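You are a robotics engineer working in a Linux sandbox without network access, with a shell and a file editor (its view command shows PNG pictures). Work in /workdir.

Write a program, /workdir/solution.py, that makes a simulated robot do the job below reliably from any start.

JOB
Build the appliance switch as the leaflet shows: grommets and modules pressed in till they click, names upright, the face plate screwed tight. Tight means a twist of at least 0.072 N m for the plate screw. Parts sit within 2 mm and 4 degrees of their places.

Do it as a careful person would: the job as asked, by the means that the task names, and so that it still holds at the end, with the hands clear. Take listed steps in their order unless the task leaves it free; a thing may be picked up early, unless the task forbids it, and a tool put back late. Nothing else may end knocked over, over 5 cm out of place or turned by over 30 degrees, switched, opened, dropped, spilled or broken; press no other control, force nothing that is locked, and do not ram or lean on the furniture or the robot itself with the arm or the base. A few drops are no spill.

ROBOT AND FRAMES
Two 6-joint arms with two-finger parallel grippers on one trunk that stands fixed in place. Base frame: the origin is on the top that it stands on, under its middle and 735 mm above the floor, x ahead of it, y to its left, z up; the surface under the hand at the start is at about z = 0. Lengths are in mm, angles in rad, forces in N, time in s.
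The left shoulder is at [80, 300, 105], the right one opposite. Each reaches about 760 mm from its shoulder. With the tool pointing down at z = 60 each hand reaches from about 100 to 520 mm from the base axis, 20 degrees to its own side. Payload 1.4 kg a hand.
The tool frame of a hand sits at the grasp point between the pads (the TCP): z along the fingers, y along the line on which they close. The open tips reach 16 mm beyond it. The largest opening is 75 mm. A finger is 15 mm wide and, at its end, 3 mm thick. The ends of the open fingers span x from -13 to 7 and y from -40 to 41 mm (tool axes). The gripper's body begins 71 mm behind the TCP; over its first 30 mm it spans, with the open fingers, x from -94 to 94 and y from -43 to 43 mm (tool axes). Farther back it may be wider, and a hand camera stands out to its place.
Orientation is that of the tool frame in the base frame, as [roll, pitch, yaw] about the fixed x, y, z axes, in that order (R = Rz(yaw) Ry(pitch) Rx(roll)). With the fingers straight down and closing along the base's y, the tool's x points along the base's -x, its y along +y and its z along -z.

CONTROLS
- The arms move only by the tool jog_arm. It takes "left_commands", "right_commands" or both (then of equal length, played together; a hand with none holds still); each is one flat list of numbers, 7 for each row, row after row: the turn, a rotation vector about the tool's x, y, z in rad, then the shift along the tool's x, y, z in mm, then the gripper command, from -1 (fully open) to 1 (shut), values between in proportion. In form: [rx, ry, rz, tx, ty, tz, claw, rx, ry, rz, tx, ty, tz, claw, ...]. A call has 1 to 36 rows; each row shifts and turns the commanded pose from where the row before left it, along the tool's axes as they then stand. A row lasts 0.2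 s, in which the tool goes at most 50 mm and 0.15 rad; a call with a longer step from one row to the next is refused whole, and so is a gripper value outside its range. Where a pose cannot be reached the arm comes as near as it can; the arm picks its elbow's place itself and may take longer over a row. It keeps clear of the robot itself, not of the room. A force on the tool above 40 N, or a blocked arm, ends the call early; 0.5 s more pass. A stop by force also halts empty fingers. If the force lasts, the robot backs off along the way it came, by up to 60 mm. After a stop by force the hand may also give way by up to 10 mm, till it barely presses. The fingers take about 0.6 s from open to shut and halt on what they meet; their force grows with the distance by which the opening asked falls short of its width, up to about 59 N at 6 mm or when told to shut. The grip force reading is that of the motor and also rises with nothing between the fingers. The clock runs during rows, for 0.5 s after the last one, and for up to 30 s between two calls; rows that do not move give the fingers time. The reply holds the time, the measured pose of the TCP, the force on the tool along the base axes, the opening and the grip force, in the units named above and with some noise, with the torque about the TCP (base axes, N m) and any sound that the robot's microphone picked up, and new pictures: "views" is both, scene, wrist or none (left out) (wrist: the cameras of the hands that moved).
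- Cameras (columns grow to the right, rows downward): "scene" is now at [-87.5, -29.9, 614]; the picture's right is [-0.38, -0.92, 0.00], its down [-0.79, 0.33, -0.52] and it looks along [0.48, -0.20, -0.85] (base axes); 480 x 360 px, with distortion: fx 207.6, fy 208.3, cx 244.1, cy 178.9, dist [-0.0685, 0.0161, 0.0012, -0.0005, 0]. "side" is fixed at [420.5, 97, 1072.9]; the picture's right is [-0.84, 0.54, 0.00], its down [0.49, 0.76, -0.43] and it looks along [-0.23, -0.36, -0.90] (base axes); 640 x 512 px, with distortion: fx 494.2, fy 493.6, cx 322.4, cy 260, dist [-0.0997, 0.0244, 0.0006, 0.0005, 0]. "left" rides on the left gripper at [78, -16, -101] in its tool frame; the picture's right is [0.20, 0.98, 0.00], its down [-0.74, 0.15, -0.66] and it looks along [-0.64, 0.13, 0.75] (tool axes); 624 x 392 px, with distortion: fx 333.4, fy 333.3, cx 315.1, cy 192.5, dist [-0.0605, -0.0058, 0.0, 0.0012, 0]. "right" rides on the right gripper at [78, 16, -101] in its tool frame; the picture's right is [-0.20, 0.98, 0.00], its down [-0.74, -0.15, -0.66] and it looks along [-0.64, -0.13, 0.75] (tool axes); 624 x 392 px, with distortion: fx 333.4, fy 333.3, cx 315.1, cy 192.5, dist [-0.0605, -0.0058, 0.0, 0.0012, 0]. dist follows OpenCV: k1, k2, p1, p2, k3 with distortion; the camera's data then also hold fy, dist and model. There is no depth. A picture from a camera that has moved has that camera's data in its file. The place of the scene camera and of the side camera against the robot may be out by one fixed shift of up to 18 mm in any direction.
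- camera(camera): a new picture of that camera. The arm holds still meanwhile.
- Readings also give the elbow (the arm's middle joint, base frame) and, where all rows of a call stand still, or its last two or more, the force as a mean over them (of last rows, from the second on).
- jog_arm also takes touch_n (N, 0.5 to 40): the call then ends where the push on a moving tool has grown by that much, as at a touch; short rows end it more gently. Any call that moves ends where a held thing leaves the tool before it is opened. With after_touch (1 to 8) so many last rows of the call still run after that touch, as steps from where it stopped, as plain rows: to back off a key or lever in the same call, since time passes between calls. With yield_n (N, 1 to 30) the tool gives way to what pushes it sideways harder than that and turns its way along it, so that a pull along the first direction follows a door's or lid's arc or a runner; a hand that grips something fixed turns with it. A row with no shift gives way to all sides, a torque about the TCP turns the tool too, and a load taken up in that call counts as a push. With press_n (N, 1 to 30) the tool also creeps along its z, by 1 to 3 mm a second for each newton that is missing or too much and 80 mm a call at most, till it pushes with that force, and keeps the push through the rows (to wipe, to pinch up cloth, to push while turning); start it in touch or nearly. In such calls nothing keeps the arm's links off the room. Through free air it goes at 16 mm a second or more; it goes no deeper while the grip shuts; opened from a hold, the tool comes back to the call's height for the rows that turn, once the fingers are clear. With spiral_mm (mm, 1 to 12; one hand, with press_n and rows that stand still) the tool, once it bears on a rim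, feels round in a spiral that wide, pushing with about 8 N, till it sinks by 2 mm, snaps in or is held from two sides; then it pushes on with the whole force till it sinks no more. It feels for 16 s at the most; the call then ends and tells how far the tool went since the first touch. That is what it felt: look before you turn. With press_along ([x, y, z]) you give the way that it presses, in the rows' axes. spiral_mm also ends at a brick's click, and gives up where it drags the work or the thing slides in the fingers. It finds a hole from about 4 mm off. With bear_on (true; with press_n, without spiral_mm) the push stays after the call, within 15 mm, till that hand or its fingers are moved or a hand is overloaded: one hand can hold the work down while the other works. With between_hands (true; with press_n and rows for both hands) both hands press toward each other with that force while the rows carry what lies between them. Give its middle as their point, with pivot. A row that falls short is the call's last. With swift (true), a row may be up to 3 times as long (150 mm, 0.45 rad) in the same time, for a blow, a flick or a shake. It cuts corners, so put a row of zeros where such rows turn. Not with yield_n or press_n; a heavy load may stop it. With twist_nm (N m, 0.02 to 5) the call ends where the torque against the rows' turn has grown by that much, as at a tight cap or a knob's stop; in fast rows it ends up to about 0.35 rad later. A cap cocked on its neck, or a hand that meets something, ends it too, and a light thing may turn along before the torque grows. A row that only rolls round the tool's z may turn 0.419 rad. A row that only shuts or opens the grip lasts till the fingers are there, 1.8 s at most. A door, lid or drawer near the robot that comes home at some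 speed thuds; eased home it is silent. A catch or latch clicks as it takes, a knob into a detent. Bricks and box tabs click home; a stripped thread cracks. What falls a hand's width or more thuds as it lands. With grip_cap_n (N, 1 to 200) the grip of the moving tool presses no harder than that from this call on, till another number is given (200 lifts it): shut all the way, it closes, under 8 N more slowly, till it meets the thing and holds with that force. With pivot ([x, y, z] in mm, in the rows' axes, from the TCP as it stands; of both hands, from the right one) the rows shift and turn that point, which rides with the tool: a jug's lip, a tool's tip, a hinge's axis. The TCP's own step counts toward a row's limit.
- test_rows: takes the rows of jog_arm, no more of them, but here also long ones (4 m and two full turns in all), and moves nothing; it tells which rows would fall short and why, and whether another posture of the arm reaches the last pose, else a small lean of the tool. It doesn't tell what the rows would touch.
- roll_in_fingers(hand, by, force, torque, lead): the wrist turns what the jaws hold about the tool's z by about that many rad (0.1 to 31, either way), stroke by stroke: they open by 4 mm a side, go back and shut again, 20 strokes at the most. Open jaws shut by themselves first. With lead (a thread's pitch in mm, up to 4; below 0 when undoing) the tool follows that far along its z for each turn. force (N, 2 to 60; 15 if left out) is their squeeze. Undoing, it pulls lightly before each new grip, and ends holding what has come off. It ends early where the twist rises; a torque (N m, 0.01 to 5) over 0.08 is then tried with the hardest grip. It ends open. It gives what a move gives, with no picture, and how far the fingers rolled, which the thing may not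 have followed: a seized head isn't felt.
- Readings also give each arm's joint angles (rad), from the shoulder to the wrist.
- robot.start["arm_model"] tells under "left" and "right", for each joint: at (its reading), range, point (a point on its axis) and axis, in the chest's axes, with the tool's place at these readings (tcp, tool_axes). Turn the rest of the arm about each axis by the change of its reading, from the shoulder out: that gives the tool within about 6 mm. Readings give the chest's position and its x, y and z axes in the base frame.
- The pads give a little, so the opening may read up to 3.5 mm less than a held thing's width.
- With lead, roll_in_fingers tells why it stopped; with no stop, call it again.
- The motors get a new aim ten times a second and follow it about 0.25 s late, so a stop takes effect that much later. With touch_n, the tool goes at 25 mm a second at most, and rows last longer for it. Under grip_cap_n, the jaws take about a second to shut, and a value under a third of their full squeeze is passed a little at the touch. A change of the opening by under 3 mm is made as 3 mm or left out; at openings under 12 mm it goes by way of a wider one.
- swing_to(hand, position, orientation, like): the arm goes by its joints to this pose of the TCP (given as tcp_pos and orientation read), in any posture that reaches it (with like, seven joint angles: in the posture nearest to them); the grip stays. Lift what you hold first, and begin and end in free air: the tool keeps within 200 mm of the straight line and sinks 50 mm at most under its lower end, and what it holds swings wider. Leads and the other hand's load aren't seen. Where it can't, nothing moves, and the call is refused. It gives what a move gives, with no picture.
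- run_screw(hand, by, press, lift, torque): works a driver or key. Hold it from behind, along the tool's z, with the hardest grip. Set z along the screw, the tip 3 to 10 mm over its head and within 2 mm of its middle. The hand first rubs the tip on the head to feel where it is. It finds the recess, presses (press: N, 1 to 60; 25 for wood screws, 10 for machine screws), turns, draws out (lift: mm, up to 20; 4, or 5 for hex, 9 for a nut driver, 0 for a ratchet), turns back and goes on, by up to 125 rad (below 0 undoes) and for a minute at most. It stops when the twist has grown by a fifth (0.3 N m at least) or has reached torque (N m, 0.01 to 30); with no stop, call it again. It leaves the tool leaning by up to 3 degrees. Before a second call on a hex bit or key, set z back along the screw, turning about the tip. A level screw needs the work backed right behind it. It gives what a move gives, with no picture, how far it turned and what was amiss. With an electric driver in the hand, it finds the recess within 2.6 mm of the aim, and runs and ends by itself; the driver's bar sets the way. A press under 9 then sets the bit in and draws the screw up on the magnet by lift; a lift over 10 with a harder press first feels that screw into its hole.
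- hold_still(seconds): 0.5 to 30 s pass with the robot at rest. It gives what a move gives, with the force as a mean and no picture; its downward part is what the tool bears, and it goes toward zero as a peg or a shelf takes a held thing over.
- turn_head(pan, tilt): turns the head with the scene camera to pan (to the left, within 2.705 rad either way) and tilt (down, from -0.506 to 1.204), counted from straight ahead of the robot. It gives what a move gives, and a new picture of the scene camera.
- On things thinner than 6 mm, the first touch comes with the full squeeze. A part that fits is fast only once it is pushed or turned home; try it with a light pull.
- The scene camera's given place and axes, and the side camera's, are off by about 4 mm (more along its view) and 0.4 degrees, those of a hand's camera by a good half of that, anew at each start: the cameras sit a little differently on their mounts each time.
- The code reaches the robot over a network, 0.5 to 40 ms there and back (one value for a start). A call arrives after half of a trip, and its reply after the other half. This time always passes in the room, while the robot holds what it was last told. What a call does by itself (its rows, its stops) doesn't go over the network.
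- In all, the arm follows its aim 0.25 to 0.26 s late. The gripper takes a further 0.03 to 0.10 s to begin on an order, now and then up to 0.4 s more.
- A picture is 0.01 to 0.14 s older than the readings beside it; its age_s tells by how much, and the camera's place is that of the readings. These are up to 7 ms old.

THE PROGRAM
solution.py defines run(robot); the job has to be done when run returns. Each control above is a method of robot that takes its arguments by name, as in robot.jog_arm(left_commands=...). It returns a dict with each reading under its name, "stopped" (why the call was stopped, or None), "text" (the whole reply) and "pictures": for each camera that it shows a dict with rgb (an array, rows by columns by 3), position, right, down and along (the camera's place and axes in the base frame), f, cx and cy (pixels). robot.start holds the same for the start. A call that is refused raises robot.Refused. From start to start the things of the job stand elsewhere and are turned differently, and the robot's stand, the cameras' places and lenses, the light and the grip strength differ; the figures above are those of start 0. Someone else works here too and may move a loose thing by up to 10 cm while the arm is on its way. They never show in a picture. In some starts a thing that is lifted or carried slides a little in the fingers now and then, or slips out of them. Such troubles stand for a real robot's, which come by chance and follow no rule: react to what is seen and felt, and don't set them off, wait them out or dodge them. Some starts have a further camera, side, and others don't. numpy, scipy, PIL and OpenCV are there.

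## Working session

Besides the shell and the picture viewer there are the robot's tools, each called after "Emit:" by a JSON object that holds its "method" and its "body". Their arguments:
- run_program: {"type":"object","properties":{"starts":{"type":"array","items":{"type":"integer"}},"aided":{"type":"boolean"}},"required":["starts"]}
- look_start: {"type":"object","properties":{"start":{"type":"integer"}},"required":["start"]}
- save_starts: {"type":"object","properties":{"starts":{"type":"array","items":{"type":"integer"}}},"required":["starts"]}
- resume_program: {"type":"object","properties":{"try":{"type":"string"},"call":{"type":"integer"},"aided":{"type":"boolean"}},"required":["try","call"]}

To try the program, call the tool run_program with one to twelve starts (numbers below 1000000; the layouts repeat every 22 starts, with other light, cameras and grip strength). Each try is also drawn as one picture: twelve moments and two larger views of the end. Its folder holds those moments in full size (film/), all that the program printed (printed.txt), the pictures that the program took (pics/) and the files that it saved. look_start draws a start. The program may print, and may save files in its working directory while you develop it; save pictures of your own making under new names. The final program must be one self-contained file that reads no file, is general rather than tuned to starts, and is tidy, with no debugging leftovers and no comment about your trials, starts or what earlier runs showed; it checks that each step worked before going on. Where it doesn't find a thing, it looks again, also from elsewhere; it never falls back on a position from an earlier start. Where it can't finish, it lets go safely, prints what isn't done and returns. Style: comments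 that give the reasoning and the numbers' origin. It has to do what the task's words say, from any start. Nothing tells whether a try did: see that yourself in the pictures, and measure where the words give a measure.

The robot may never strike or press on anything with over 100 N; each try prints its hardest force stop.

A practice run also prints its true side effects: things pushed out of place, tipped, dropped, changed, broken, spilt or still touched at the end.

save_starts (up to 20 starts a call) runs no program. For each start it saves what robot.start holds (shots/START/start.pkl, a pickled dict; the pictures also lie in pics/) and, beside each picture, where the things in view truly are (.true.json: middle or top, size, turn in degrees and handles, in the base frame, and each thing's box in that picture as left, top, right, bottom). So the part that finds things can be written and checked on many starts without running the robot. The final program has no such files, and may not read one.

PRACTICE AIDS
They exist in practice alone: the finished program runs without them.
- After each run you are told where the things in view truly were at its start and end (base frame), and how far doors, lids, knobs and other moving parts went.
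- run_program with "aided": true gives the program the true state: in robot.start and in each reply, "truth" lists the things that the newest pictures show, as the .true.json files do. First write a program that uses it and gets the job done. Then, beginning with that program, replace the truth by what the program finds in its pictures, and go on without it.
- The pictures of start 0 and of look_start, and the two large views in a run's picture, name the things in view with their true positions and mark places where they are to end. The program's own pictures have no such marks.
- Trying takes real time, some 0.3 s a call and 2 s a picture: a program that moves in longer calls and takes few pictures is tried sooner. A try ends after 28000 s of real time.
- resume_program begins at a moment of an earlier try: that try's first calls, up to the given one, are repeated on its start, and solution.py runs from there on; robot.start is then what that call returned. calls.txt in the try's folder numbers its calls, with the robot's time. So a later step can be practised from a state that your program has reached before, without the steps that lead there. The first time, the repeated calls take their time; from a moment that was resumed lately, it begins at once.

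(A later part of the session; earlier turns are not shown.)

```bash
cd /workdir && cat src/g_build.py | sed -n 1,330p
```

```text
# ---------------------------------------------------------------------------------------------
# The job
# ---------------------------------------------------------------------------------------------

SCREW_SLOTS = (20, -20)     # y of the screws in their block
SCREW_FOOT = 11             # the height of their feet there
SCREW_PROUD = 5             # how far a head stands over the plate before it is turned
PITCH = 0.8                 # of an M5 thread
TWIST = 0.08                # N m: the 0.072 asked for, and a margin
STROKE_OPENING = 16         # any wider, and the 3 mm tips may catch on the plate's edges, 12 mm from a screw


class Step:
    """A part and its seat in the box's frame; entry is the height at which it starts to go in.

    Parts are held with the camera looking along their -y, so for a part that is alike either way
    round the seat's yaw says from which side the hand comes.
    """

    def __init__(self, title, kind, seat, entry, name=None):
        self.title, self.kind, self.seat, self.entry, self.name = title, kind, seat, entry, name
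        # How deep below the entry it may catch: a screw has to find the plate's hole and the post's.
        self.rims = (0, THICK) if kind is SCREWS else (0,)
        self.home = None            # where the part can be set down: mostly where it was taken from
        self.last = None            # where it left the fingers
        self.astray = None          # the part, if it has been seen to lie amiss since
        self.misses = 0             # how often it has stood on a rim
        self.shift = np.zeros(2)    # by how much its aim is changed for that
        self.error = np.zeros(3)    # by how much pictures misplace it in this grip
        self.presses = 0
        self.turned = 0.0           # rad by which a screw has been turned in

    def stood(self, off, ray):
        """For a part that stands on a rim and shows so far off the hole's middle. A picture leaves
        a part's distance open, so what is amiss in height is amiss along the line of sight.
        Besides, the next tries go round in a widening spiral."""
        count = self.misses % 12
        spiral = 0.45 * np.sqrt(count) * heading(2.4 * count)               # the golden angle leaves no gaps
        if self.kind is PLATES:
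            self.shift, self.error = spiral, np.clip(self.error[2] + off[2], 0, 1.8) * ray
        elif self.kind is SCREWS:   # where its foot has come down tells most; half of that is made good
            self.shift = np.clip(self.shift + spiral + 0.5 * (off[2] * ray - off)[:2], -3, 3)
        else:                       # a chamfer may have let it in a little, so this is less sure
            self.shift = spiral + 0.7 * np.clip(off[2], -2, 2) * ray[:2]

    def caught(self, off):
        """For a tilted plate. The window's edge at its high end lies on a module, so the plate
        belongs farther that way, by about its play."""
        self.shift = np.clip(self.shift + 0.7 * np.array([-off[4], off[3]]) / np.linalg.norm(off[3:5]), -2, 2)


def leaflet_steps():
    """The leaflet's steps, up to the screws standing in their holes."""
    # The fingers slope outward on the side away from the camera: that side faces the box's middle.
    steps = [Step(f"{side} grommet", GROMMETS, flat(*hole, FLOOR - FLANGE[0], yaw), FLOOR)
             for side, hole, yaw in zip(("left", "right"), HOLES, (0, np.pi))]
    steps += [Step(f"{side} yoke", YOKES, flat(x, 0, LEDGE, np.pi), RIM - 1)
              for side, x in zip(("top", "bottom"), ROWS)]
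    # A row is filled toward the camera, so that no neighbour hides the next window.
    top = LEDGE + THICK
    for x, names in zip(ROWS, np.reshape(list(COLOURS), (2, 4)).tolist()):
        steps += [Step(f"{name} module", MODULES, flat(x, y, top - BEZEL[0]), top, name)
                  for y, name in zip(WINDOWS[::-1], names[::-1])]
    # A seated plate measures a third of a millimetre off the box's middle.
    steps += [Step("face plate", PLATES, flat(-0.35, -0.25, RIM, np.pi), top - BEZEL[0] + BEZEL[1])]
    return steps + [Step(f"{side} screw", SCREWS, flat(0, y, RIM - 3, np.pi / 2 - 0.2), RIM + THICK)
                    for side, y in zip(("left", "right"), POSTS)]


class Builder:
    def __init__(self, robot):
        self.arm = Arm(robot, "right")
        self.eye = Eye(self.arm)
        self.table = Table(self.eye)
        self.steps = leaflet_steps()
        self.step = None            # the one in hand
        self.held = None            # its part's pose in the tool's frame
        self.doubts = 0             # failures and inspections since it was gripped
        self.slots = list(SCREW_SLOTS)

    def prepare(self):
        self.arm.anchor()
        self.eye.calibrate()
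        self.table.survey()

    def persist(self, step, advance, tries=12):
        """Calls advance until it says that the step is done, and gets clear after each failure."""
        self.step, failures = step, 0
        for _ in range(5 * tries):
            try:
                if advance():
                    return
            except (Failed, self.arm.robot.Refused) as trouble:
                print(f"{step.title}: {trouble}")
                failures += 1
                self.get_clear()
                if failures == tries:
                    break
                self.doubts += 1
        raise Failed(f"{step.title}: given up")

    def fit_part(self, step):
        def advance():
            """Does what is next, going by what the fingers hold and the camera sees."""
            if self.holds() and self.doubts >= 5 and step.kind is not SCREWS:
                self.put_back()                     # the next grip may be a better one
            elif self.holds():
                if self.doubts % 2:                 # after a failure, unless that was of an inspection
                    self.inspect()
                self.insert()
            elif step.last is not None and self.sits():
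                return True
            elif step.kind is SCREWS:
                self.pick_screw()
            else:
                self.pick()

        self.arm.heard = ""
        self.persist(step, advance)
        if step.kind is not SCREWS:
            self.table.built = Shape((self.table.built, np.eye(4)), (step.kind.shape, step.seat))
        if step.name:
            self.table.names.remove(step.name)

    def grips(self):
        """Whether the opening suits the part. The pads give, so it reads up to 3.5 mm too narrow."""
        return self.arm.claw == 1 and -3.6 < self.arm.opening - self.step.kind.width < 1.5

    def holds(self):
        return self.held is not None and self.grips()

    def part(self):
        return self.arm.tool @ self.held

    def rise(self, height=105):
        arm = self.arm
        if arm.tool[2, 3] < height - 5:
            arm.move(arm.leaned(moved(arm.tool, z=12)), pace=10, learn=False)
            arm.move(arm.leaned(at_height(arm.tool, max(height, arm.tool[2, 3]))), learn=False)
        arm.anchor()

    def get_clear(self):
        """After a failure. A part may also slip out on the way up, so that is tried again."""
        arm = self.arm
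        for attempt in range(4):
            if self.held is not None and not self.grips():
                self.step.last, self.held = self.part(), None
            try:
                if attempt > 1:                     # by the shoulder alone, which is always in range
                    arm.sink(-30)
                return self.rise()
            except (Failed, arm.robot.Refused) as trouble:
                print(f"On the way up: {trouble}")
        raise Failed("the hand does not come clear")

    def let_go(self, room):
        self.step.last, self.held = self.part(), None
        self.arm.grip(self.step.kind.width + 2 * room)
        self.rise(110)

    def put_back(self):
        """Sets the held part down, to be taken anew or to leave the hand free."""
        arm, step = self.arm, self.step
        down = arm.leaned(step.home @ inverse(self.held))
        arm.travel(moved(down, z=25))
        arm.move(moved(down, z=3), pace=10)
        arm.sink(arm.tool[2, 3] - down[2, 3] + 1.5)
        self.let_go(5)
        step.last = None

    # ----- taking parts -----

    def grasps(self, thing):
        """All ways to take a thing, the plainest first: (cost, its pose, the tool's in that, opening).

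        The thing's frame is turned so that the camera looks along its y.
        """
        arm, kind = self.arm, thing.kind
        bearing = np.arctan2(*(thing.pose[:2, 3] - arm.axis)[::-1])
        # Only on the rack can the fingertips reach below a part.
        tips = kind.tips if abs(thing.pose[2, 3] - RAILS) < 9 else max(kind.tips, 2.5)
        sides = (-1, 1) if kind is MODULES else (-1,)
        leans = (-0.4, -0.25, -0.1, 0, 0.1, 0.2, 0.3, 0.4, 0.5, 0.6)
        # A lean across the pads tips the part as they shut, which a screw in its hole won't do.
        cants = (0,) if kind is SCREWS else (0, -0.08, 0.08, -0.16, 0.16)
        # Close to the arm's foot the hand stays to one side, and one finger draws the part over.
        asides = (0, -7, 7, -13, 13) if kind in SMALL and arm.reach(thing.pose) < 170 else (0,)
        options = []
        for k, side, lean, cant, aside, room in itertools.product(
                range(kind.turns), sides, leans, cants, asides, (7, 4.5)):
            T = thing.pose @ flat(yaw=2 * np.pi * k / kind.turns)
            # A leaning tip's corner, 6.5 mm from its middle, has to stay off the plate as a screw
            # goes in. But the pads must cover the head, which begins 2.5 mm higher.
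            higher = min(0.3 + 6.5 * np.sin(abs(lean)), 2.5) if kind is SCREWS else 0
            hold = hand_at(aside, 0, tips + higher, side * np.pi / 2, lean) @ pose(rotation=turn([cant, 0, 0]))
            cost = (abs(wrap(yaw_of(T) + side * np.pi / 2 - bearing)) + 3 * (side > 0) + 0.4 * (7 - room)
                    + 4 * abs(lean - 0.2 * (kind is SCREWS)) + 15 * abs(cant) + 0.2 * abs(aside))
            options.append((cost, T, hold @ pose((0, 0, -TIPS)), min(75, kind.width + 2 * (room + abs(aside)))))
        return sorted(options, key=lambda option: option[0])

    def plan_grasp(self, thing):
        """The plainest grasp that is in reach and clear of everything else: (hold, opening)."""
        arm, blocks = self.arm, self.table.work().blocks + self.table.obstacles(but=thing)
        best, plan = -np.inf, None
        for cost, T, hold, opening in self.grasps(thing):
            if -cost < best:
                break
            if arm.joints_for(T @ hold, margin=0.035) is None:
                continue
            try:
                way = arm.way_out(T @ hold, 105)
                way += [pose((a[:3, 3] + b[:3, 3]) / 2, b[:3, :3]) for a, b in zip(way, way[1:])]
                # A move ends up to 3 mm off, so each millimetre less than that weighs heavily.
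                merit = min(clearance(np.vstack([arm.outline(tool, opening) for tool in way]), blocks) - 3.5, 0) - cost
                if merit > best and arm.keeps_off_itself(T @ hold):
                    best, plan = merit, (T, hold, opening)
            except Failed:
                continue
        if plan is None:
            raise Failed(f"the {thing.kind.name} is out of reach")
        thing.pose = plan[0]
        self.arm.ask(plan[2])
        return plan[1]

    def shut_on(self, T):
        """Grips the part at T, and works out how it lies then: flat pads square it and centre it."""
        arm, kind, before = self.arm, self.step.kind, self.arm.opening
        arm.grip(0)
        if not self.grips():
            opening = arm.opening
            arm.grip(before)
            raise Failed(f"the fingers shut to {opening} mm, which is no {kind.name}")
        held = inverse(arm.tool) @ T
        pinch = apply(held, (0, 0, kind.tips + 4)) * [1, 0, 1]
        held[:3, :3] = turn(np.cross(held[:3, 0], [0, np.sign(held[1, 0]), 0])) @ held[:3, :3]
        self.held = pose(pinch, held[:3, :3]) @ pose((0, 0, -kind.tips - 4))
        self.doubts, self.step.error = 0, np.zeros(3)
        if self.step.home is None:
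            self.step.home = self.part()

    def pick(self):
        """Comes down in stages and looks again at each, since the part may be moved meanwhile."""
        arm, table, step, kind = self.arm, self.table, self.step, self.step.kind
        if step.last is not None and not step.astray and kind in FLAT:
            step.astray = table.find_fallen(kind, step.last)
        thing = step.astray or table.find(kind, step.name)
        hold = self.plan_grasp(thing)
        arm.travel(moved(thing.pose @ hold, z=45))
        view = self.eye.look()
        table.confirm(thing, view, 30 if kind in FLAT else 15)
        if kind in SMALL:
            table.scan(view, SMALL)
        hold = self.plan_grasp(thing)
        over = arm.leaned(moved(thing.pose @ hold, z=kind.size[2] - kind.tips + 8))
        if np.linalg.norm(gap(over, arm.tool)[3:]) > 0.5:
            arm.travel(over)
        else:
            arm.move(over)
        table.confirm(thing, self.eye.look(), 6)
        if step.name and not step.astray and table.choose(kind, step.name) is not thing:
            raise Failed("from close by, the module has another colour")
        grasp = arm.leaned(thing.pose @ hold)
        arm.move(at_height(grasp, (grasp[2, 3] + over[2, 3]) / 2), moved(grasp, z=1), pace=15)
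        # A grip that is too deep would stand on the yoke before the module has clicked.
        for _ in range(3):
            arm.level((thing.pose @ hold)[2, 3])
            table.confirm(thing, self.eye.look(), 3)
            if abs(gap(thing.pose @ hold, arm.tool)[2]) < 1.2:
                break
        self.shut_on(thing.pose)
        table.forget(thing)
        step.last = step.astray = None
        if not self.nearly_home():
            tilt = tilt_of(thing.pose)
            arm.move(arm.leaned(moved(arm.tool, z=30 + 70 * tilt)), pace=20, learn=False)
            if tilt > 0.04:                         # its low edge would catch on the way
                arm.move(arm.leaned(flat(*self.part()[:3, 3], yaw_of(self.part())) @ inverse(self.held)), pace=20)
            arm.anchor()
            self.find_held(self.eye.look())

    def pick_screw(self):
        """Takes the next screw by its head. The block's edges show where it stands."""
        arm, table = self.arm, self.table
        block = table.find(BLOCKS)
        block.pose = flat(*block.pose[:3, 3], wrap(yaw_of(block.pose) - yaw_of(table.layout), np.pi)
                          + yaw_of(table.layout))
        screw = Thing(SCREWS, block.pose @ pose((0, self.slots[0], SCREW_FOOT)))
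        hold = self.plan_grasp(screw)
        slot = inverse(block.pose) @ screw.pose
        arm.travel(moved(screw.pose @ hold, z=40))
        table.confirm(block, self.eye.look(), 15)
        arm.move(arm.leaned(moved(block.pose @ slot @ hold, z=12)))
        # The finger that comes first tips the screw, and the pads keep it so: the hand is centred.
        for round_ in range(3):
            table.confirm(block, self.eye.look(), 6)
            before = arm.aim
            arm.settle(block.pose @ slot @ hold, (0, 0, TIPS), 0.5, 9, round_ == 0)
            if arm.aim is before:
                break
        arm.level((block.pose @ slot @ hold)[2, 3], 0.6)
        table.confirm(block, self.eye.look(), 3)
        self.slots.reverse()                        # they take turns, as a screw may also stay behind
        self.shut_on(block.pose @ slot)
        # Should it have to be set down, the table where the modules lay is safer than the block.
        self.step.last, self.step.home = None, flat(*(arm.axis + 240 * heading(-1.2)), 0, np.pi / 2 - 1.2)
        arm.move(arm.leaned(moved(arm.tool, z=12)), pace=6, learn=False)
        arm.move(arm.leaned(moved(arm.tool, z=28)), pace=15, learn=False)
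        arm.anchor()
        self.inspect()

    def fit_held(self, view, slide, spread):
        """Fits the part in the fingers. Gives the match and the part's pose in the tool's frame."""
        kind = self.step.kind
        if not self.holds():
            raise Failed(f"the {kind.name} has left the fingers")
        pinch = pose((0, 0, kind.tips + 4))         # it can only swing about the pads
        fit = Fit(view, Shape((kind.shape, inverse(pinch))), self.part() @ pinch @ from_step(np.array(slide, float)),
                  spread, front=self.table.work())
        return fit.match, inverse(self.arm.tool) @ fit.pose @ inverse(pinch)

    def find_held(self, view):
        """Finds the part in the fingers, where it may have slid or swung. This takes a plain
        background: over the box there are too many edges to mistake for its own."""
        crooked, spread = (0,), [0.5, 1, 1.5, 0.03, 0.015, 0.015]
        if self.step.kind is SCREWS:
            # The pads leave a part no play across them, but a screw's head is too low to be squared.
            crooked, spread = (0, -0.1, 0.1), [0.3, 0.6, 0.6, 0.1, 0.1, 0.01]
            view.show_brass()
```

```bash
cd /workdir && cat src/g_build.py | sed -n 330,640p
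```

```text
            view.show_brass()
        match, held = 0, None
        for slides in ([(0, 0, 0, 0, b, 0) for b in crooked],
                       itertools.product([0], (0, -3, 3), (0, -3, -6), (0, -0.15, 0.15, -0.3, 0.3), crooked, [0])):
            best = max((self.fit_held(view, slide, spread) for slide in slides), key=lambda fit: fit[0])
            if best[0] > match + 0.08:
                match, held = best
            if match > 0.78:
                break
        if match < 0.66:
            raise Failed(f"the {self.step.kind.name} does not show in the fingers as it was taken")
        self.held = held

    def inspect(self):
        """Looks at the held part afresh, over the place that it came from, each time a little
        differently. A screw does not show against wood: it goes where the modules lay."""
        arm, change = self.arm, self.doubts % 3
        if self.step.kind is SCREWS:
            bearing = 0.15 * change - 1.2
            arm.travel(hand_at(*(arm.axis + 240 * heading(bearing)), 105, bearing))
        else:
            arm.travel(moved(self.step.home @ inverse(self.held), z=45 + 5 * change))
        self.find_held(self.eye.look())
        self.doubts += self.doubts % 2

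    # ----- putting them in -----

    def see_box(self, view, part):
        """The box's pose as this view has it. Close up that beats the calibration by a millimetre."""
        eye, built, front = self.eye, self.table.built, Shape((self.step.kind.shape, part))

        def fits(guesses, spread, reaches):
            return [Fit(view, built, T, [spread] * 3 + [spread / 250] * 3, reaches, front) for T in guesses]

        found = fits([eye.box], 1.5, (6, 4, 3, 2))
        if found[0].match < 0.78:
            # Neighbouring edges may have been mixed up, or the box pushed, by the hand or by someone.
            found += fits([moved(eye.box, x, y) for x in (-2, 0, 2) for y in (-2, 0, 2)], 1.5, (4, 3, 2, 2))
            found += fits([eye.box] + box_places(view, built, eye.box), 3, (10, 8, 6, 4, 3, 2))
        # Another place has to fit clearly better, and a far one much better: the rows repeat themselves.
        fit = max(found, key=lambda fit: fit.match + 0.05 * (fit is found[0]) - 0.1 * (apart(fit.pose, eye.box) > 10))
        if fit.match < 0.55 or apart(fit.pose, eye.box) > 10:
            self.rise(120)
            if self.holds() and self.step.kind is PLATES:   # it would hide the box
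                self.put_back()
            eye.find_box_again(built)
            raise Failed("the box was not where it had been")
        if apart(fit.pose, eye.box) > 3:
            eye.box = flat(*fit.pose[:2, 3], 0, yaw_of(fit.pose))
        return fit.pose

    def see_entry(self, touching=False):
        """Looks at the held part and the box. Gives the pose at which the part starts to go in."""
        view, kind = self.eye.look(), self.step.kind
        # A long part may be swung by what it touches; a small one stays, and hardly shows then.
        # A screw does not show against the brass plate at all.
        if kind in FLAT or (kind in SMALL and not touching):
            match, held = self.fit_held(view, np.zeros(6), [0.15, 0.3, 0.8, 0.03 if touching else 0.01, 0.005, 0.005])
            if match > 0.72:
                self.held = held
            elif match < 0.45:
                raise Failed(f"the {kind.name} has shifted in the fingers")
        elif not self.holds():
            raise Failed(f"the {kind.name} has left the fingers")
        return moved(self.see_box(view, self.part()) @ at_height(self.step.seat, self.step.entry), *self.step.error)

    def ray(self):
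        """The line of sight to the held part, scaled to a height of 1."""
        ray = self.part()[:3, 3] - (self.arm.tool @ self.eye.mount)[:3, 3]
        return ray / ray[2]

    def carry_over(self, T):
        """Brings the held part over a pose in the box's frame, to 14 mm above its entry."""
        over = at_height(self.eye.box @ T, self.step.entry + 14) @ inverse(self.held)
        self.arm.travel(over, 85 + max(self.step.kind.tips, 8) + TIPS)

    def feel_plate(self):
        """So little shows of a held screw that its distance is out by up to 3 mm. Setting its foot
        on the plate, beside the hole, settles that."""
        step = self.step
        self.carry_over(moved(step.seat, y=-0.15 * step.seat[1, 3]))
        step.error = np.zeros(3)
        entry = self.see_entry()
        self.arm.sink(self.part()[2, 3] - entry[2, 3] + 5, self.held[:3, 3])
        step.error = gap(self.part(), self.see_entry(touching=True))[2] * self.ray()
        self.rise()

    def line_up(self):
        """Settles the held part over its entry, looking again until that changes nothing."""
        arm, step = self.arm, self.step
        self.carry_over(step.seat)
        depth = 0.7 * step.rims[-1]                 # its arc has to pass all rims; the last is the tightest
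        for round_ in range(4):
            entry, before = self.see_entry(), arm.aim
            arm.settle(moved(entry, *step.shift, -depth) @ inverse(self.held), self.held[:3, 3],
                       0.35 if step.kind is SCREWS else 0.45, 8 + depth, round_ == 0)
            if arm.aim is before:
                break
        return entry

    def rub(self, entry):
        """Slides the plate to and fro across the rows, ever harder, until it drops over them.
        Modules sit a little askew, which leaves it less play than a picture can tell."""
        arm, rest = self.arm, self.arm.aim
        for k in range(16):
            push = (0.6 + 0.2 * k) * (-1) ** k * self.eye.box[:3, 0] + [0, 0, -1.5]     # N
            arm.ramp(rest + arm.lag_for(push, self.held[:3, 3]), 4 + k // 2)
            if self.part()[2, 3] < entry[2, 3] - 2:
                break
        arm.ramp(rest, 4)

    def enter(self, entry, depth):
        """Lowers the held part past a rim. The arm gives, so only a picture tells if it did.
        Gives the entry as last seen, or None if the part stands on the rim."""
        arm, step, foot = self.arm, self.step, self.held[:3, 3]
        arm.sink(self.part()[2, 3] - entry[2, 3] + depth + step.kind.inside + 2.5, foot)
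        for again in (False, True):
            if again and step.kind is PLATES:
                self.rub(entry)
            elif again:                             # it may only rub on the hole's wall: a light push
                arm.ramp(arm.q + arm.sag + arm.lag_for([0, 0, -7], foot), 4)
            entry = self.see_entry(touching=True)
            off = gap(self.part(), entry)
            tilted = step.kind in FLAT and np.linalg.norm(off[3:5]) > 0.035
            if off[2] + depth < -step.kind.inside and not tilted:
                return entry
        if tilted and step.kind is PLATES:
            step.caught(off)
        else:
            step.stood(off[:3] + [0, 0, depth], self.ray())
        step.misses += 1
        if step.misses % 4 == 0:
            raise Failed("it keeps standing on the rim")
        self.rise()

    def press(self, seated, forces):
        """Pushes harder and harder, straight down, until there is a click."""
        arm, foot = self.arm, self.held[:3, 3]
        for force in forces:
            q = arm.joints_for(at_height(seated, arm.tool[2, 3]), arm.q)
            if q is None or (self.step.kind.clicks and "snap" in arm.heard):
                break
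            arm.ramp(q + arm.sag + arm.lag_for([0, 0, -force], foot), 3)
        arm.ramp(arm.q + arm.sag, 3)

    def nearly_home(self):
        """Whether the held part is in its hole and only wants a harder push."""
        step, part = self.step, self.part()
        return step.kind.clicks and apart(part, self.eye.box @ step.seat) < 5 and part[2, 3] < step.entry - 2.5

    def insert(self):
        arm, step, kind = self.arm, self.step, self.step.kind
        if kind is SCREWS and step.misses % 4 == 0:
            self.feel_plate()
        if self.nearly_home():
            entry = self.see_entry(touching=True)
        else:
            entry = self.line_up()
            for depth in step.rims:
                entry = self.enter(entry, depth)
                if entry is None:
                    return
        if kind in (PLATES, SCREWS):
            # The modules guide the plate down the last 4 mm, and the post holds a screw upright.
            height = arm.tool[2, 3]
            arm.ramp(arm.q + arm.sag, 2)
            if arm.tool[2, 3] > height + 2:         # easing off lifts the hand by 1 mm at the most
                raise Failed(f"the {kind.name} has jumped out again")
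            step.presses += 1
            return self.let_go(1.5 if kind is PLATES else 5.5)
        step.presses += 1
        # From here on the part is not to be pulled: the box would come up with it.
        try:
            seated = moved(entry, z=step.seat[2, 3] - step.entry) @ inverse(self.held)
            arm.move(seated, pace=8, learn=False)
            self.press(seated, range(11, 36, 4) if kind.clicks else [5])
        finally:
            self.let_go(3)

    def sits(self):
        """Whether the part that has left the fingers is home. If it lies amiss, that is noted."""
        step, kind = self.step, self.step.kind
        seat = self.eye.box @ step.seat
        step.astray = None
        # A frame that lies off along its bars still fits most edges, so it must have been let go here.
        if apart(step.last, seat) > (6 if kind in FLAT else 25):
            return False
        if kind is SCREWS:
            return step.presses > 0                 # it was seen to go in, and is felt when turned
        if kind.clicks and "snap" in self.arm.heard:
            return True
        for yaw in (None, -0.9, 0.9):
            if yaw is not None:
                self.arm.travel(hand_at(*seat[:2, 3], 110, yaw_of(self.eye.box) + yaw))
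            view = self.eye.look()
            box = self.see_box(view, seat)
            fits = [Fit(view, kind.shape, moved(box @ step.seat, z=high), [2, 2, 3, 0.04, 0.04, 0.05],
                        front=Shape((self.table.built, box))) for high in (0, 4, 8, 12, 17)]
            fit = max(fits, key=lambda fit: fit.match + 0.05 * (fit is fits[0]))
            if fit.match < (0.83 if kind in FLAT else SURE - 0.06):     # the box's edges mimic a frame's
                continue
            off = gap(fit.pose, box @ step.seat)
            # 2 mm and 4 degrees are allowed; a picture is good to half of that, and less in height.
            if np.linalg.norm(off[:2]) < 2.2 and off[2] < 2.8 and abs(off[3:]).max() < (0.06 if kind.clicks else 0.03):
                if not kind.clicks:
                    return True
                if step.presses >= 3:
                    print(f"{step.title}: in its place after three hard pushes, but no click was heard")
                    return True
            step.astray = Thing(kind, fit.pose, sure=True)
        if step.astray and kind is PLATES and tilt_of(step.astray.pose) > 0.04:
            step.caught(gap(step.astray.pose, seat))
        print(f"{step.title}: it is not home yet")
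        return False

    # ----- tightening -----

    def turn_in(self, turns):
        """Turns a screw by its head, stroke by stroke, until it has made so many turns or is tight."""
        arm, step = self.arm, self.step
        arm.ask(STROKE_OPENING)
        seat = self.eye.box @ step.seat
        first, last = yaw_of(self.eye.box) + 1.3, yaw_of(self.eye.box) - 1.3
        arm.travel(hand_at(*seat[:2, 3], 110, (first + last) / 2))
        hole = self.see_box(self.eye.look(), seat) @ at_height(step.seat, step.entry)
        touch = step.entry + TIPS                   # the TCP's height with the tips on the plate

        def over(yaw, height):
            return hand_at(*hole[:2, 3], touch + height, yaw)

        stops, leeway = 0, 0.6
        for _ in range(32):
            if step.turned > 2 * np.pi * turns:
                return True
            proud = SCREW_PROUD - PITCH * step.turned / (2 * np.pi)
            # The pads pop off a head unless they cover 3 of its 4 mm; tips that touch the plate jolt it.
            height = 0.5 if stops else max(proud - 0.9, 0.5)
            if apart(arm.tool, hole) > 7:
                raise Failed("the hand has been pushed off the screw")
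            arm.anchor()
            # The hand wanders by millimetres as it rolls back, so it does that high over the plate,
            # and then a little forward, or the wrist's friction would count as twist.
            arm.move(at_height(arm.tool, touch + height + 8), over(first + 0.2, height + 8),
                     over(first, height + 6), over(first, height + 4.5))
            if not arm.land(touch + 0.2, touch + height + leeway):
                leeway += 0.2                       # it may be the plate that keeps the hand up
                continue
            arm.grip(0)
            roll = arm.q[5]
            try:
                if not self.grips():
                    raise Failed(f"the fingers shut to {arm.opening} mm, which is no screw's head")
                # A stop may come from the arm's own friction, so it has to come again, and more
                # often if the thread is not yet used up.
                if stops >= (2 if proud < 1 else 5):
                    # A last stroke in which the pads slip leaves all the twist that they can give.
                    arm.move(over(first - 1.2, height), pace=20, learn=False)
                    return True
                arm.move(over(last, height), learn=False, twist_nm=TWIST)
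                stops = 0
            except Failed as trouble:
                if "torque" in str(trouble):
                    stops += 1
                elif "left the tool" not in str(trouble):
                    raise
            finally:
                step.turned += abs(arm.q[5] - roll)
                arm.grip(STROKE_OPENING)
        raise Failed("the twist does not rise")

    def screw_tight(self):
        """Both threads are started first: pads that slip on a tight head may jolt the box enough
        to throw out a screw that only stands in its hole. One that fails does not stop the other."""
        for turns in (2, np.inf):
            loose = []
            for step in self.steps[-2:]:
                try:
                    self.persist(step, partial(self.turn_in, turns), 6)
                except Failed:
                    loose.append(step.title)
                self.get_clear()
        if loose:
            raise Failed(f"the twist was not reached at the {' and the '.join(loose)}")

    def withdraw(self):
        """Ends with an empty, open hand, over the table and clear of the work."""
        arm = self.arm
        self.get_clear()
        if self.holds():
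            self.put_back()
        arm.ask(75)
        arm.travel(hand_at(*(arm.axis + 280 * heading(-1.1)), 140, -1.1), 120)


def run(robot):
    builder = Builder(robot)
    jobs = [("finding the things", builder.prepare)]
    jobs += [(step.title, partial(builder.fit_part, step)) for step in builder.steps]
    jobs += [("tightening", builder.screw_tight)]
    try:
        while jobs:
            jobs[0][1]()
            jobs.pop(0)
        print("The switch is built.")
    except (Failed, robot.Refused) as trouble:
        print(f"Stopped: {trouble}. Not done: {', '.join(title for title, _ in jobs)}.")
    try:
        builder.withdraw()
    except (Failed, robot.Refused) as trouble:
        print(f"The hand could not be withdrawn: {trouble}")
```

```bash
cd /workdir && ls runs | tail -30 && cat t109.py && cat t110.py && python3 t109.py runs/058_start136 955 975
```

```text
053_start132
053_start134
053_start135
053_start136
053_start138
053_start96
054_start118
054_start135
054_start138
055_start118
055_start135
055_start138
056_start118
056_start135
056_start138
057_start118
057_start135
057_start138
058_start118
058_start127
058_start129
058_start130
058_start131
058_start133
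058_start134
058_start135
058_start136
058_start137
058_start138
058_start139
from t13 import *
np.set_printoptions(suppress=True,precision=1,linewidth=220)
d=sys.argv[1]
P=pickle.load(open(d+'/log.pkl','rb')); L=P['log']; M={m[0]:m for m in P['moves']}
S=pickle.load(open(d+'/states.pkl','rb'))
off=pickle.loads(S['start left screw'])['arm']['offsets']; ch=Chain(P['start'],'right')
print(np.degrees(off))
for roll in(-1,0,1.4): print(ch.forward(np.r_[ch.rest[:5],roll])[0][:3,[2,3]].T.round(3).tolist())
for i in range(int(sys.argv[2])-1,int(sys.argv[3])):
    n,k,r=L[i]
    if 'right_tcp_pos' not in r: continue
    q=np.array(r['right_joint angles'])[JOINTS]; m=M.get(i+1)
    print(i+1,n[:4],m[6] if m else ' ',r['right_tcp_pos'],ch.forward(q)[0][:3,3],apply(ch.forward((m[4] if m else q)+off)[0],(0,0,TIPS)),(q*1e3).astype(int),((m[3]-m[4])*1e3).round().astype(int) if m else '',(m[5]*1e3).round().astype(int) if m else '')
from t13 import *
import re,glob,os
for d in sorted(glob.glob(sys.argv[1])):
    P=pickle.load(open(d+'/log.pkl','rb')); L=P['log']; M={m[0]:m for m in P['moves']}
    S=pickle.load(open(d+'/states.pkl','rb'))
    off=pickle.loads(S['start left screw'])['arm']['offsets']; ch=Chain(P['start'],'right')
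    N=open(d+'/notes.txt').read()
    marks=[(int(m[2]),m[1]) for m in re.finditer(r'== ((?:start|tighten) \w+) screw call (\d+)',N)]
    def tip(q): return apply(ch.forward(q+off)[0],(0,0,TIPS))[2]-68
    print(d[5:])
    for (a,t),(b,_) in zip(marks,marks[1:]+[(len(L),'')]):
        if t[0]!='t': continue
        out=[]; lows=[]
        for i in range(a,b):
            m=M.get(i+1)
            if not m: continue
            if m[6]>8 and L[i][2]['right_opening']<10:
                out.append('%d:%.1f/%.1f>%.1f%s'%(len(lows),min(lows+[9]),tip(m[1]),tip(m[4]),'*' if L[i][2]['stopped'] else '')); lows=[]
            elif m[6]==2 and tip(m[4])<tip(m[1])-0.5: lows.append(tip(m[4]))
        print('  ',t.split()[1][0],' '.join(out))
[-0.  -0.1  0.7  2.6 -0.9 -1.6]
[[0.0, -0.002, -1.0], [189.458, -623.866, 116.895]]
[[0.0, -0.001, -1.0], [212.763, -588.667, 116.847]]
[[0.0, -0.001, -1.0], [268.194, -600.716, 116.876]]
955 jog_ 1 [352.6, -230.1, 87.1] [ 353.  -230.2   87.6] [ 339.  -233.3   69.8] [ 361  176 1782 1143 1590 -922] [-2  4 -2  4 -1 -3] [ 2  0 -3  3  1 -1]
956 jog_ 33 [355.2, -235.5, 87.0] [ 355.1 -235.8   86.6] [ 339.1 -234.6   69.5] [  82   99 1871 1121 1592 1391] [ -2 -12  12 -14  -2  13] [ 2  0 -3  3  1 -1]
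957 jog_ 1 [355.2, -235.5, 86.9] [ 355.1 -235.8   86.6] [ 339.1 -234.6   69.4] [  82   99 1871 1121 1592 1391] [ -2 -12  12 -14  -2  13] [ 2  0 -3  3  1 -1]
958 swin   [354.6, -235.2, 86.3] [ 354.7 -234.9   86.6] [ 338.6 -233.9   69.3] [  84   99 1871 1122 1590 1391]  
959 jog_   [353.2, -230.5, 94.5] [ 352.5 -230.8   94.3] [ 339.1 -233.8   76.3] [  374   134  1805  1152  1590 -1103]  
960 jog_ 43 [353.1, -230.4, 91.7] [ 353.  -230.3   91.5] [ 339.7 -233.4   74. ] [ 360  159 1785 1141 1588 -927] [-4  8  5 -8 -4  6] [ 2  0 -3  3  1 -1]
961 swin   [352.7, -230.2, 91.9] [ 352.9 -230.4   91.8] [ 339.5 -233.5   74.2] [ 361  159 1784 1143 1590 -927]  
962 jog_ 2 [352.7, -230.7, 87.0] [ 352.5 -230.6   87.2] [ 338.9 -233.8   69.7] [ 361  175 1785 1143 1590 -929] [ 1  4 -3  1 -1  1] [ 2 -1 -3  3  1 -1]
963 jog_ 3 [353.1, -230.6, 89.6] [ 352.9 -230.8   89.3] [ 339.5 -233.8   72. ] [ 360  168 1784 1143 1590 -929] [  2 -18  -2   1   0   1] [ 2 -1 -3  3  1 -1]
964 swin   [353.0, -230.0, 90.6] [ 353.1 -230.3   90.7] [ 339.6 -233.4   73.2] [ 361  162 1785 1141 1590 -927]  
965 jog_ 2 [352.6, -230.2, 85.8] [ 352.7 -230.5   86. ] [ 338.8 -233.5   68.5] [ 361  180 1784 1143 1590 -929] [ 0  5 -4  3  1 -1] [ 2 -1 -3  3  1 -1]
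966 jog_ 1 [352.8, -230.1, 85.8] [ 352.7 -230.6   86. ] [ 339.  -233.4   68.6] [ 361  180 1784 1143 1590 -930] [ 0  5 -3  3  1  0] [ 2 -1 -3  3  1 -1]
967 jog_ 33 [355.4, -235.6, 85.8] [ 355.4 -235.3   86.1] [ 339.3 -234.6   68.4] [  84   96 1876 1114 1593 1393] [ -3 -10   7  -8  -3  11] [ 2 -1 -3  3  1 -1]
968 jog_ 1 [361.6, -242.3, 97.7] [ 362.  -242.    98.1] [ 346.4 -241.3   79.6] [  73   70 1855 1117 1616 1395] [0 0 0 0 0 0] [ 2 -1 -3  3  1 -1]
969 jog_ 3 [359.1, -242.2, 106.7] [ 359.  -242.2  106.9] [ 343.6 -241.3   88.8] [  72   72 1817 1171 1614 1395] [  1 -14 -16   6   2   0] [ 2 -1 -3  3  1 -1]
970 jog_ 2 [359.0, -242.1, 106.8] [ 359.  -242.2  106.9] [ 343.5 -241.3   88.9] [  72   72 1817 1171 1614 1395] [  0 -13 -16  11   2   0] [ 2 -1 -3  3  1 -1]
971 swin   [359.3, -242.4, 106.8] [ 359.1 -242.5  106.8] [ 343.6 -241.7   88.9] [  72   72 1817 1171 1616 1395]  
972 jog_ 17 [355.6, -232.6, 110.9] [ 355.5 -232.5  110.6] [ 341.1 -234.2   94.8] [ 204  227 1620 1234 1592  222] [  3  11 -15  15 -10 -10] [ 2 -1 -3  3  1 -1]
974 swin   [355.9, -233.0, 111.1] [ 355.6 -233.1  111.2] [ 341.1 -234.7   95.1] [ 202  225 1620 1234 1592  222]  
975 jog_ 28 [353.0, -231.9, 91.8] [ 352.7 -231.9   91.6] [ 339.5 -234.8   74.1] [ 354  155 1789 1140 1585 -930] [-3  8  8 -9 -3  5] [ 1  0 -3  3  0 -2]
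```

```bash
cd /workdir && cat src/d_shapes.py && cat dev.py dev2.py && cat t97.py
```

```text
# ---------------------------------------------------------------------------------------------
# The things. Sizes are measured from close pictures. Each frame lies in the middle of the thing's
# underside, with x toward the leaflet's top; the box's lies on the table under it.
# ---------------------------------------------------------------------------------------------

FLOOR, LEDGE, RIM = 22.0, 48.0, 60.0        # heights in the box
THICK = 8.0                                 # of yokes and plate
RAILS = 18.0                                # the height at which they are laid out
ROWS = (32.0, -32.0)                        # x of the top and the bottom row
WINDOWS = (40.5, 13.5, -13.5, -40.5)        # y of a row's places, left to right
HOLES = ((12.0, 28.0), (12.0, -28.0))       # for the grommets
POSTS = (60.3, -60.3)                       # y of the screws' posts and of the pins
BEZEL = (17.0, 28.6)                        # a module's white part, over its foot
FLANGE = (7.0, 16.0)                        # a grommet's wide part, over its foot
TIPS = 15.5                                 # the fingertips' reach beyond the TCP


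def box_shape():
    box = Shape()
    box.rectangle(0, 0, 2, 114.9, 114.9, 10)                    # mat
    box.rectangle(0, 0, 20, 100, 100, 8)                        # board
    box.line((88, -100, 20), (88, 100, 20), 24)                 # red stripe
    for height, half in ((20, 69.65), (59.6, 69.65), (59.6, 67.3)):
        box.rectangle(0, 0, height, half, half, 8)              # walls
    box.block((-100, 100), (-100, 100), (2, 20))
    box.block((-67.3, 67.3), (-67.3, 67.3), (20, FLOOR))
    for side, (x, y), post in zip((1, -1), HOLES, POSTS):
        box.circle(x, y, FLOOR, 10, 20)
        box.circle(0, post, RIM, 5.1, 12)
        box.line((-67.3, 54.6 * side, 47.8), (67.3, 54.6 * side, 47.8), 18)
        wall = (67.3 * side, 69.65 * side)
        box.block((-69.65, 69.65), wall, (20, 59.6))
        box.block(wall, (-69.65, 69.65), (20, 59.6))
        box.block((-67.3, 67.3), (54.6 * side, 67.3 * side), (45.8, 47.8))
    return box


def frame_shape(half_x, half_y, windows, window_half, hole):
    """A flat part with windows in a line and a hole at each end."""
    frame = Shape()
    for height in (0.3, THICK - 0.3):                           # the edges are slightly rounded
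        frame.rectangle(0, 0, height, half_x, half_y, 8)
        for x, y in windows:
            frame.rectangle(x, y, height, *window_half, 7)
    for y in POSTS:
        frame.circle(0, y, THICK - 0.3, hole, 8)
    for axis, half in enumerate((half_x, half_y)):
        middles = sorted({window[axis] for window in windows})
        ends = [-half] + [m + s * window_half[axis] for m in middles for s in (-1, 1)] + [half]
        for bar in zip(ends[::2], ends[1::2]):
            spans = [(-half_x, half_x), (-half_y, half_y), (0.3, THICK - 0.3)]
            spans[axis] = bar
            frame.block(*spans)
    return frame


def module_shape():
    module, (low, high) = Shape(), BEZEL
    for height in BEZEL:
        module.rectangle(0, 0, height, 19.05, 12.3, 6)
    module.rectangle(0, 0, 0, 17.1, 10.85, 6)
    for a, b in itertools.product((-1, 1), repeat=2):
        module.line((17.1 * a, 10.85 * b, 0), (17.1 * a, 10.85 * b, low), 3)
    # The rocker lies flat at first and then rises toward the name. On the side that faces the
    # camera its outline is where it meets the bezel, on the other side it is its upper edge.
    crest = [(-14, high + 1.5), (-3.5, high + 1.5), (6.2, high + 4.9)]
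    for side in (-1, 1):
        module.line((-14, 9.1 * side, high), (6.2, 9.1 * side, high), 4, facing=(0, side, 0))
        for (x0, z0), (x1, z1) in zip(crest, crest[1:]):
            module.line((x0, 9.1 * side, z0), (x1, 9.1 * side, z1), 2, 1, facing=(0, -side, 0))
    for (x, z), side in ((crest[0], -1), (crest[2], 1)):
        module.line((x, -9.1, high), (x, 9.1, high), 3, facing=(side, 0, 0))
        module.line((x, -9.1, z), (x, 9.1, z), 3, facing=(-side, 0, 0))
    module.block((-19.05, 19.05), (-12.3, 12.3), BEZEL)
    module.block((-17.1, 17.1), (-10.85, 10.85), (0, low))
    module.block((0, 6.2), (-9.1, 9.1), (high, high + 3.5))
    return module


def grommet_shape():
    grommet, (low, high) = Shape(), FLANGE
    grommet.circle(0, 0, high, 6.8, 12)                         # bore
    grommet.circle(0, 0, high, 11.02, 24)                       # top, chamfered
    grommet.circle(0, 0, 13.8, 12.91, 24)
    grommet.circle(0, 0, low, 12.91, 24, front_only=True)
    grommet.circle(0, 0, 0, 9.43, 16, front_only=True)          # stem
    for k, (radius, top) in itertools.product(range(4), ((11.6, high), (12.9, 13.8))):
        half = np.array([radius / np.sqrt(2)] * 2 + [(top - low) / 2])
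        grommet.blocks.append((flat(0, 0, (top + low) / 2, k * np.pi / 8), half))
    return grommet


def screw_shape():
    """The outline between the fingers, for a camera on its y side: the sides of the shank, the near
    edge of the foot and the far edge of the head."""
    screw, angles = Shape(), np.linspace(-0.7, 0.7, 7)
    for side in (-1, 1):
        screw.line((2.4 * side, 0, 0), (2.4 * side, 0, 13), 6, 1)
    out = np.c_[np.sin(angles), np.cos(angles), np.zeros(7)]
    for radius, height in ((2.2, 0.6), (-2.9, 20)):
        screw.add(radius * out + [0, 0, height], np.cross([0, 0, 1], out))
    screw.block((-1.5, 1.5), (-1.5, 1.5), (0, 16))
    return screw


def cuboid_shape(half_x, half_y, height):
    cuboid = Shape()
    for z in (0.2, height - 0.2):
        cuboid.rectangle(0, 0, z, half_x, half_y, 6)
    for x, y in itertools.product((-half_x, half_x), (-half_y, half_y)):
        cuboid.line((x, y, 0), (x, y, height), round(height / 10))
    cuboid.block((-half_x, half_x), (-half_y, half_y), (0, height))
    return cuboid


def finger_edges(opening, eye):
    """The fingers' outlines in the tool's frame. The inner one shows only from beside it."""
    fingers = Shape()
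    for side in (-1, 1):
        tip, nail, knee, root, far_tip, far_root = (np.array([
            (5.02, 0.05, 14.59), (5.9, 2.7, 14.68), (6.21, 7.55, -13.25), (6.38, 25.51, -56.35),
            (-7.86, -0.18, 11.97), (-49.33, 2.12, -36.19)]) + [0, opening / 2, 0]) * [1, side, 1]
        fingers.line(tip, nail, 1, 0.5)
        fingers.line(nail, knee, 6)
        fingers.line(knee, root, 8, 3)
        if side * (tip[1] - eye[1]) > 8:
            fingers.line(tip, far_tip, 2)
            fingers.line(far_tip, far_root, 10, 3)
    return fingers


def hand_hulls(opening):
    """Convex pieces that enclose the fingers and their carriage, in the tool's frame."""
    hulls = [list(itertools.product((-90, -5), (-62, 62), (-75, -60)))]
    # Cuts through a finger: its far side (x), its thickness (y) and where the cut lies (z).
    cuts = ((-7, 2.9, TIPS), (-30, 7.6, -13.3), (-70, 25.5, -56.4), (-70, 25.5, -71))
    for side, pair in itertools.product((-1, 1), zip(cuts, cuts[1:])):
        hulls.append([(x, side * (opening / 2 + y), z) for far, thick, z in pair
                      for x in (6.3, far) for y in (0, thick)])
    return hulls


@lru_cache
def hand_points(opening):
    """Points on the fingers and on the gripper's body with its camera, in the tool's frame."""
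    body = list(itertools.product((-94, 105), (-58, 58), (-140, -71)))
    return np.vstack([np.linspace(a, b, 10) for hull in hand_hulls(opening)[1:] + [body]
                      for a, b in itertools.combinations(hull, 2)])


BOX = box_shape()
YOKE = frame_shape(24, 65.5, [(0, y) for y in WINDOWS], (17.4, 11.4), 2.4)
PLATE = frame_shape(73, 73, [(x, 0) for x in ROWS], (19.8, 53.5), 2.7)
MODULE = module_shape()
GROMMET = grommet_shape()
SCREW = screw_shape()
BLOCK = cuboid_shape(15, 35, 20)            # the screws stand in it
STAND = cuboid_shape(35, 52.5, 70)          # the driver stands in it


# ---- development wrapper
import pickle,time,traceback,builtins,sys,os
np.set_printoptions(suppress=True,precision=2,linewidth=200)
LOG=[];VIEWS=[];MOVES=[]
class Rec:
    def __init__(s,r): s._r=r; s.start=r.start; s.Refused=r.Refused; s.n=0; s.npic={}
    def __getattr__(s,name):
        f=getattr(s._r,name)
        def call(**kw):
            s.n+=1; rep=f(**kw)
            for k in rep.get('pictures',{}): s.npic[k]=s.npic.get(k,0)+1
            LOG.append((name,{k:v for k,v in kw.items() if 'commands' not in k},{k:v for k,v in rep.items() if k not in('pictures','text')})); return rep
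        return call
_look=Eye.look
def look(s,*a,**k):
    v=_look(s,*a,**k); v.n=len(VIEWS)
    VIEWS.append(dict(side=s.arm.side,call=s.arm.robot.n,k=s.arm.robot.npic[s.arm.side],camera=v.camera,tool=s.arm.tool,q=s.arm.q,opening=s.arm.opening,box=s.box)); return v
Eye.look=look
_send=Arm.send
def send(s,aims,**k):
    q0=s.q; a0=s.aim
    try: _send(s,aims,**k)
    finally: MOVES.append((s.robot.n,q0,a0,s.aim,s.q,s.sag.copy(),len(aims)))
Arm.send=send
def s6(d): return (np.asarray(d)*[1,1,1,1e3,1e3,1e3]).round(1)
T0=time.time()
def note(*a):
    t=next((r['time'] for n,k,r in LOG[::-1] if 'time' in r),0)
    NOTES.write(f'[{len(LOG)} v{len(VIEWS)-1} {t:.0f}s] '+' '.join(f'{x:.2f}' if isinstance(x,float) else str(x) for x in a)+'\n'); NOTES.flush()
_run=run
def run(robot):
    global NOTES
    NOTES=open('notes.txt','w')
    try: _run(Rec(robot))
    except Exception: print(traceback.format_exc()[-1500:]); note(traceback.format_exc())
    finally: pickle.dump(dict(log=LOG,views=VIEWS,moves=MOVES,real=(T0,time.time()),start={k:v for k,v in robot.start.items() if k!='pictures'}),open('log.pkl','wb'))

# ---- tracing
def things(name=''):
    t=next((r['truth'] for n,k,r in LOG[::-1] if r.get('truth')),[]); t=t['things'] if isinstance(t,dict) else t
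    return [x for x in t if name in x['name']]
def trace(cls,name,fmt=None):
    f=getattr(cls,name)
    def g(s,*a,**k):
        try: r=f(s,*a,**k)
        except Failed as e:
            if not getattr(e,'told',0): note('  !!',name,str(e)[:150]); e.told=1
            raise
        if fmt:
            m=fmt(s,r,*a,**k)
            if m is not None: note(' ',name,*m)
        return r
    setattr(cls,name,g)
FITS=[]
_fi=Fit.__init__
def fi(s,view,shape,guess,*a,**k): _fi(s,view,shape,guess,*a,**k); s.guess=guess; FITS.append(s); del FITS[:-8]
Fit.__init__=fi
def fs(f): return (f'{f.match:.2f}/{f.shown:.1f}',s6(gap(f.pose,f.guess)))
def bestfit(n): return fs(max(FITS[-n:],key=lambda f:f.match))
trace(Table,'confirm',lambda s,r,t,v,rad:(t.kind.name,*bestfit(2),t.colours[-1] if t.colours else ''))
trace(Table,'survey',lambda s,r:[f'\n      {t.kind.name} {t.pose[:3,3].round()} {np.degrees(yaw_of(t.pose)):.0f} m{t.match:.2f} '+(f'{min(COLOURS,key=t.unlike)} {min(map(t.unlike,COLOURS)):.2f} n{len(t.colours)}' if t.colours else '') for t in s.things])
trace(Eye,'calibrate',lambda s,r:('off',s.arm.offsets*1e3,'box',s6(to_step(s.box)),'mount',s6(to_step(inverse(MOUNT)@s.mount)),len(s.sightings)))
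trace(Eye,'find_box_again',lambda s,r,*a:(s6(to_step(s.box)),))
trace(Builder,'plan_grasp',lambda s,r,t:(t.pose[:3,3].round(),'yaw %.0f'%np.degrees(wrap(yaw_of(t.pose@r)+np.pi)),'z',(r[:3,2]).round(2),'aside %.0f'%apply(r,(0,0,TIPS))[0],'open %.0f'%(37.5*(1-s.arm.claw)),'room %.1f'%clearance(s.arm.outline(t.pose@r,37.5*(1-s.arm.claw)),s.table.obstacles(t))))
trace(Builder,'shut_on',lambda s,r,t:(s.arm.opening,s.arm.reply['right_grip_force'],'held',s.held[:3,3].round(1),'off',(inverse(s.arm.tool)@t)[1,3]))
_fh=Builder.fit_held; HM=[]
def fit_held(s,view,slide,spread):
    r=_fh(s,view,slide,spread); HM.append(r[0])
    if spread[0]<.2: note('  held',f'{r[0]:.2f}',s6(to_step(inverse(s.held)@r[1])),s.arm.opening)
    return r
Builder.fit_held=fit_held
_sh=Builder.find_held
def find_held(s,view):
    h=s.held; HM.clear()
    try: _sh(s,view)
    except Failed as e: note('  !! find_held',str(e),np.round(sorted(HM)[-3:],2)); e.told=1; raise
    note('  find_held',f'{max(HM):.2f} n{len(HM)}',s6(to_step(inverse(h)@s.held)),s.arm.opening)
Builder.find_held=find_held
_sb=Builder.see_box
def see_box(s,view,part):
    FITS.clear(); VIEWS[-1].update(part=part,step=s.step.title); b=s.eye.box
    try: r=_sb(s,view,part)
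    except Failed as e: note('  !! see_box',str(e),[round(float(f.match),2) for f in FITS]); e.told=1; raise
    note('  see_box',[round(float(f.match),2) for f in FITS],s6(gap(r,b))); return r
Builder.see_box=see_box
trace(Builder,'feel_plate',lambda s,r:(s.step.error,))
trace(Builder,'line_up',lambda s,r,*a:(s6(gap(s.part(),r)),'shift',s.step.shift))
trace(Builder,'see_entry',lambda s,r,**k:(s6(gap(s.part(),r)),) if (s.part()-r)[2,3]<3 else None)
trace(Builder,'enter',lambda s,r,e,d:('on the rim',d) if r is None else None)
trace(Builder,'press',lambda s,r,S,f:(s6(gap(s.arm.tool,S)),s.arm.heard,'F',max(x[2]['right_ft_force'][2] for x in LOG[-4:] if 'right_ft_force' in x[2])))
trace(Builder,'sits',lambda s,r:(r,*(bestfit(5) if FITS and (s.step.kind in FLAT or not r) else ())))
trace(Arm,'send',lambda s,r,*a,**k:('heard',s.reply['heard']) if s.reply.get('heard','snap')!='snap' else ('stroke',s.opening,s.reply['right_grip_force'],'lag %.0f'%((s.aim-s.q-s.sag)[5]*1e3),s.tool[:3,3].round(1)) if 'twist_nm' in k else None)
for n in('pick','insert','pick_screw','turn_in','put_back'): trace(Builder,n,lambda s,r,*a:('done',))
_persist=Builder.persist
STATES={}
def persist(s,step,adv,*a,**k):
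    title=(('start ' if adv.args[0]<9 else 'tighten ') if isinstance(adv,partial) else '')+step.title
    if RESUME:
        if title==_title: GO[0]=1
        if GO[0]!=1: return
    def strip(t): return (t.kind.name,{k:v for k,v in t.__dict__.items() if k!='kind'})
    STATES[title]=pickle.dumps(dict(call=s.arm.robot.n+RESUME.get('call',0),arm={k:v for k,v in s.arm.__dict__.items() if k in('offsets','sag','claw','aim','ring')},eye={k:v for k,v in s.eye.__dict__.items() if k!='arm'},things=[strip(t) for t in s.table.things],turned=[x.turned for x in s.steps],slots=s.slots,layout=s.table.layout))
    pickle.dump(STATES,open('states.pkl','wb')); note('==',title,'call',s.arm.robot.n+RESUME.get('call',0)); tries_cap=(3,) if RESUME else a; _persist(s,step,adv,*tries_cap,**k)
    if RESUME and title==_last: GO[0]=2
Builder.persist=persist
RESUME={}; GO=[0]
if os.path.exists('/workdir/resume.txt'):
    _d,_title,_last=(open('/workdir/resume.txt').read().strip().split('|')+[''])[:3]
    _S=pickle.load(open(f'/workdir/runs/{_d}/states.pkl','rb'))
    RESUME=pickle.loads(_S[_title] if _title in _S else _S['setting the '+_title])
    def prepare(s):
        s.arm.__dict__.update(RESUME['arm']); s.eye.__dict__.update(RESUME['eye']); s.slots=RESUME.get('slots',s.slots); s.table.layout=RESUME.get('layout',s.eye.box)
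        for x,t in zip(s.steps,RESUME.get('turned',())): x.turned=t
        K={k.name:k for k in globals().values() if isinstance(k,Kind)}
        for k,d in RESUME['things']: t=Thing(K[k],np.eye(4)); t.__dict__.update(d); s.table.things.append(t)
    Builder.prepare=prepare
trace(Table,'find_fallen',lambda s,r,k,l:('last',l[:3,3].round(),'->',None if r is None else (r.pose[:3,3].round(),round(np.degrees(yaw_of(r.pose))),round(np.degrees(tilt_of(r.pose)))),[(x['centre'],x['yaw'],x['tilt']) for x in things(k.name)]))
trace(Builder,'rub',lambda s,r,e:(s6(gap(s.part(),e)),))
import pickle,glob,sys,re,numpy as np,os
np.set_printoptions(suppress=True,precision=1,linewidth=220)
for d in sorted(sum((glob.glob(g) for g in sys.argv[1:]),[])):
    if not os.path.exists(d+'/log.pkl'): continue
    P=pickle.load(open(d+'/log.pkl','rb')); L=P['log']; M={m[0]:m for m in P['moves']}
    m=re.search(r'\[(\d+) v-?\d+ \d+s\] == (start|tighten) ',open(d+'/notes.txt').read())
    if not m: continue
    last=None; ev=[]; strokes=0; tot=0
    for i in range(int(m[1]),len(L)):
        n,k,r=L[i]
        strokes+='twist_nm' in k
        t=r.get('truth') or []; t=t['things'] if isinstance(t,dict) else t
        p=[x for x in t if x['name']=='face plate']
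        if not p or 'right_tcp_pos' not in r: continue
        c=np.r_[p[0]['centre'],p[0]['yaw']]
        if last is not None:
            dd=c-last
            if abs(dd[:3]).max()>2.1 or 'force' in str(r['stopped']):
                ev.append(f"   {i+1} {n[:4]} rows {M[i+1][6] if i+1 in M else ''} {'stroke' if 'twist_nm' in k else ''} o{r['right_opening']} d{dd} z{r['right_tcp_pos'][2]} {str(r['stopped'] or '')[:80]}")
        last=c
    print(d[5:],'strokes',strokes, 'truth' if last is not None else 'no truth'); [print(e) for e in ev]
```

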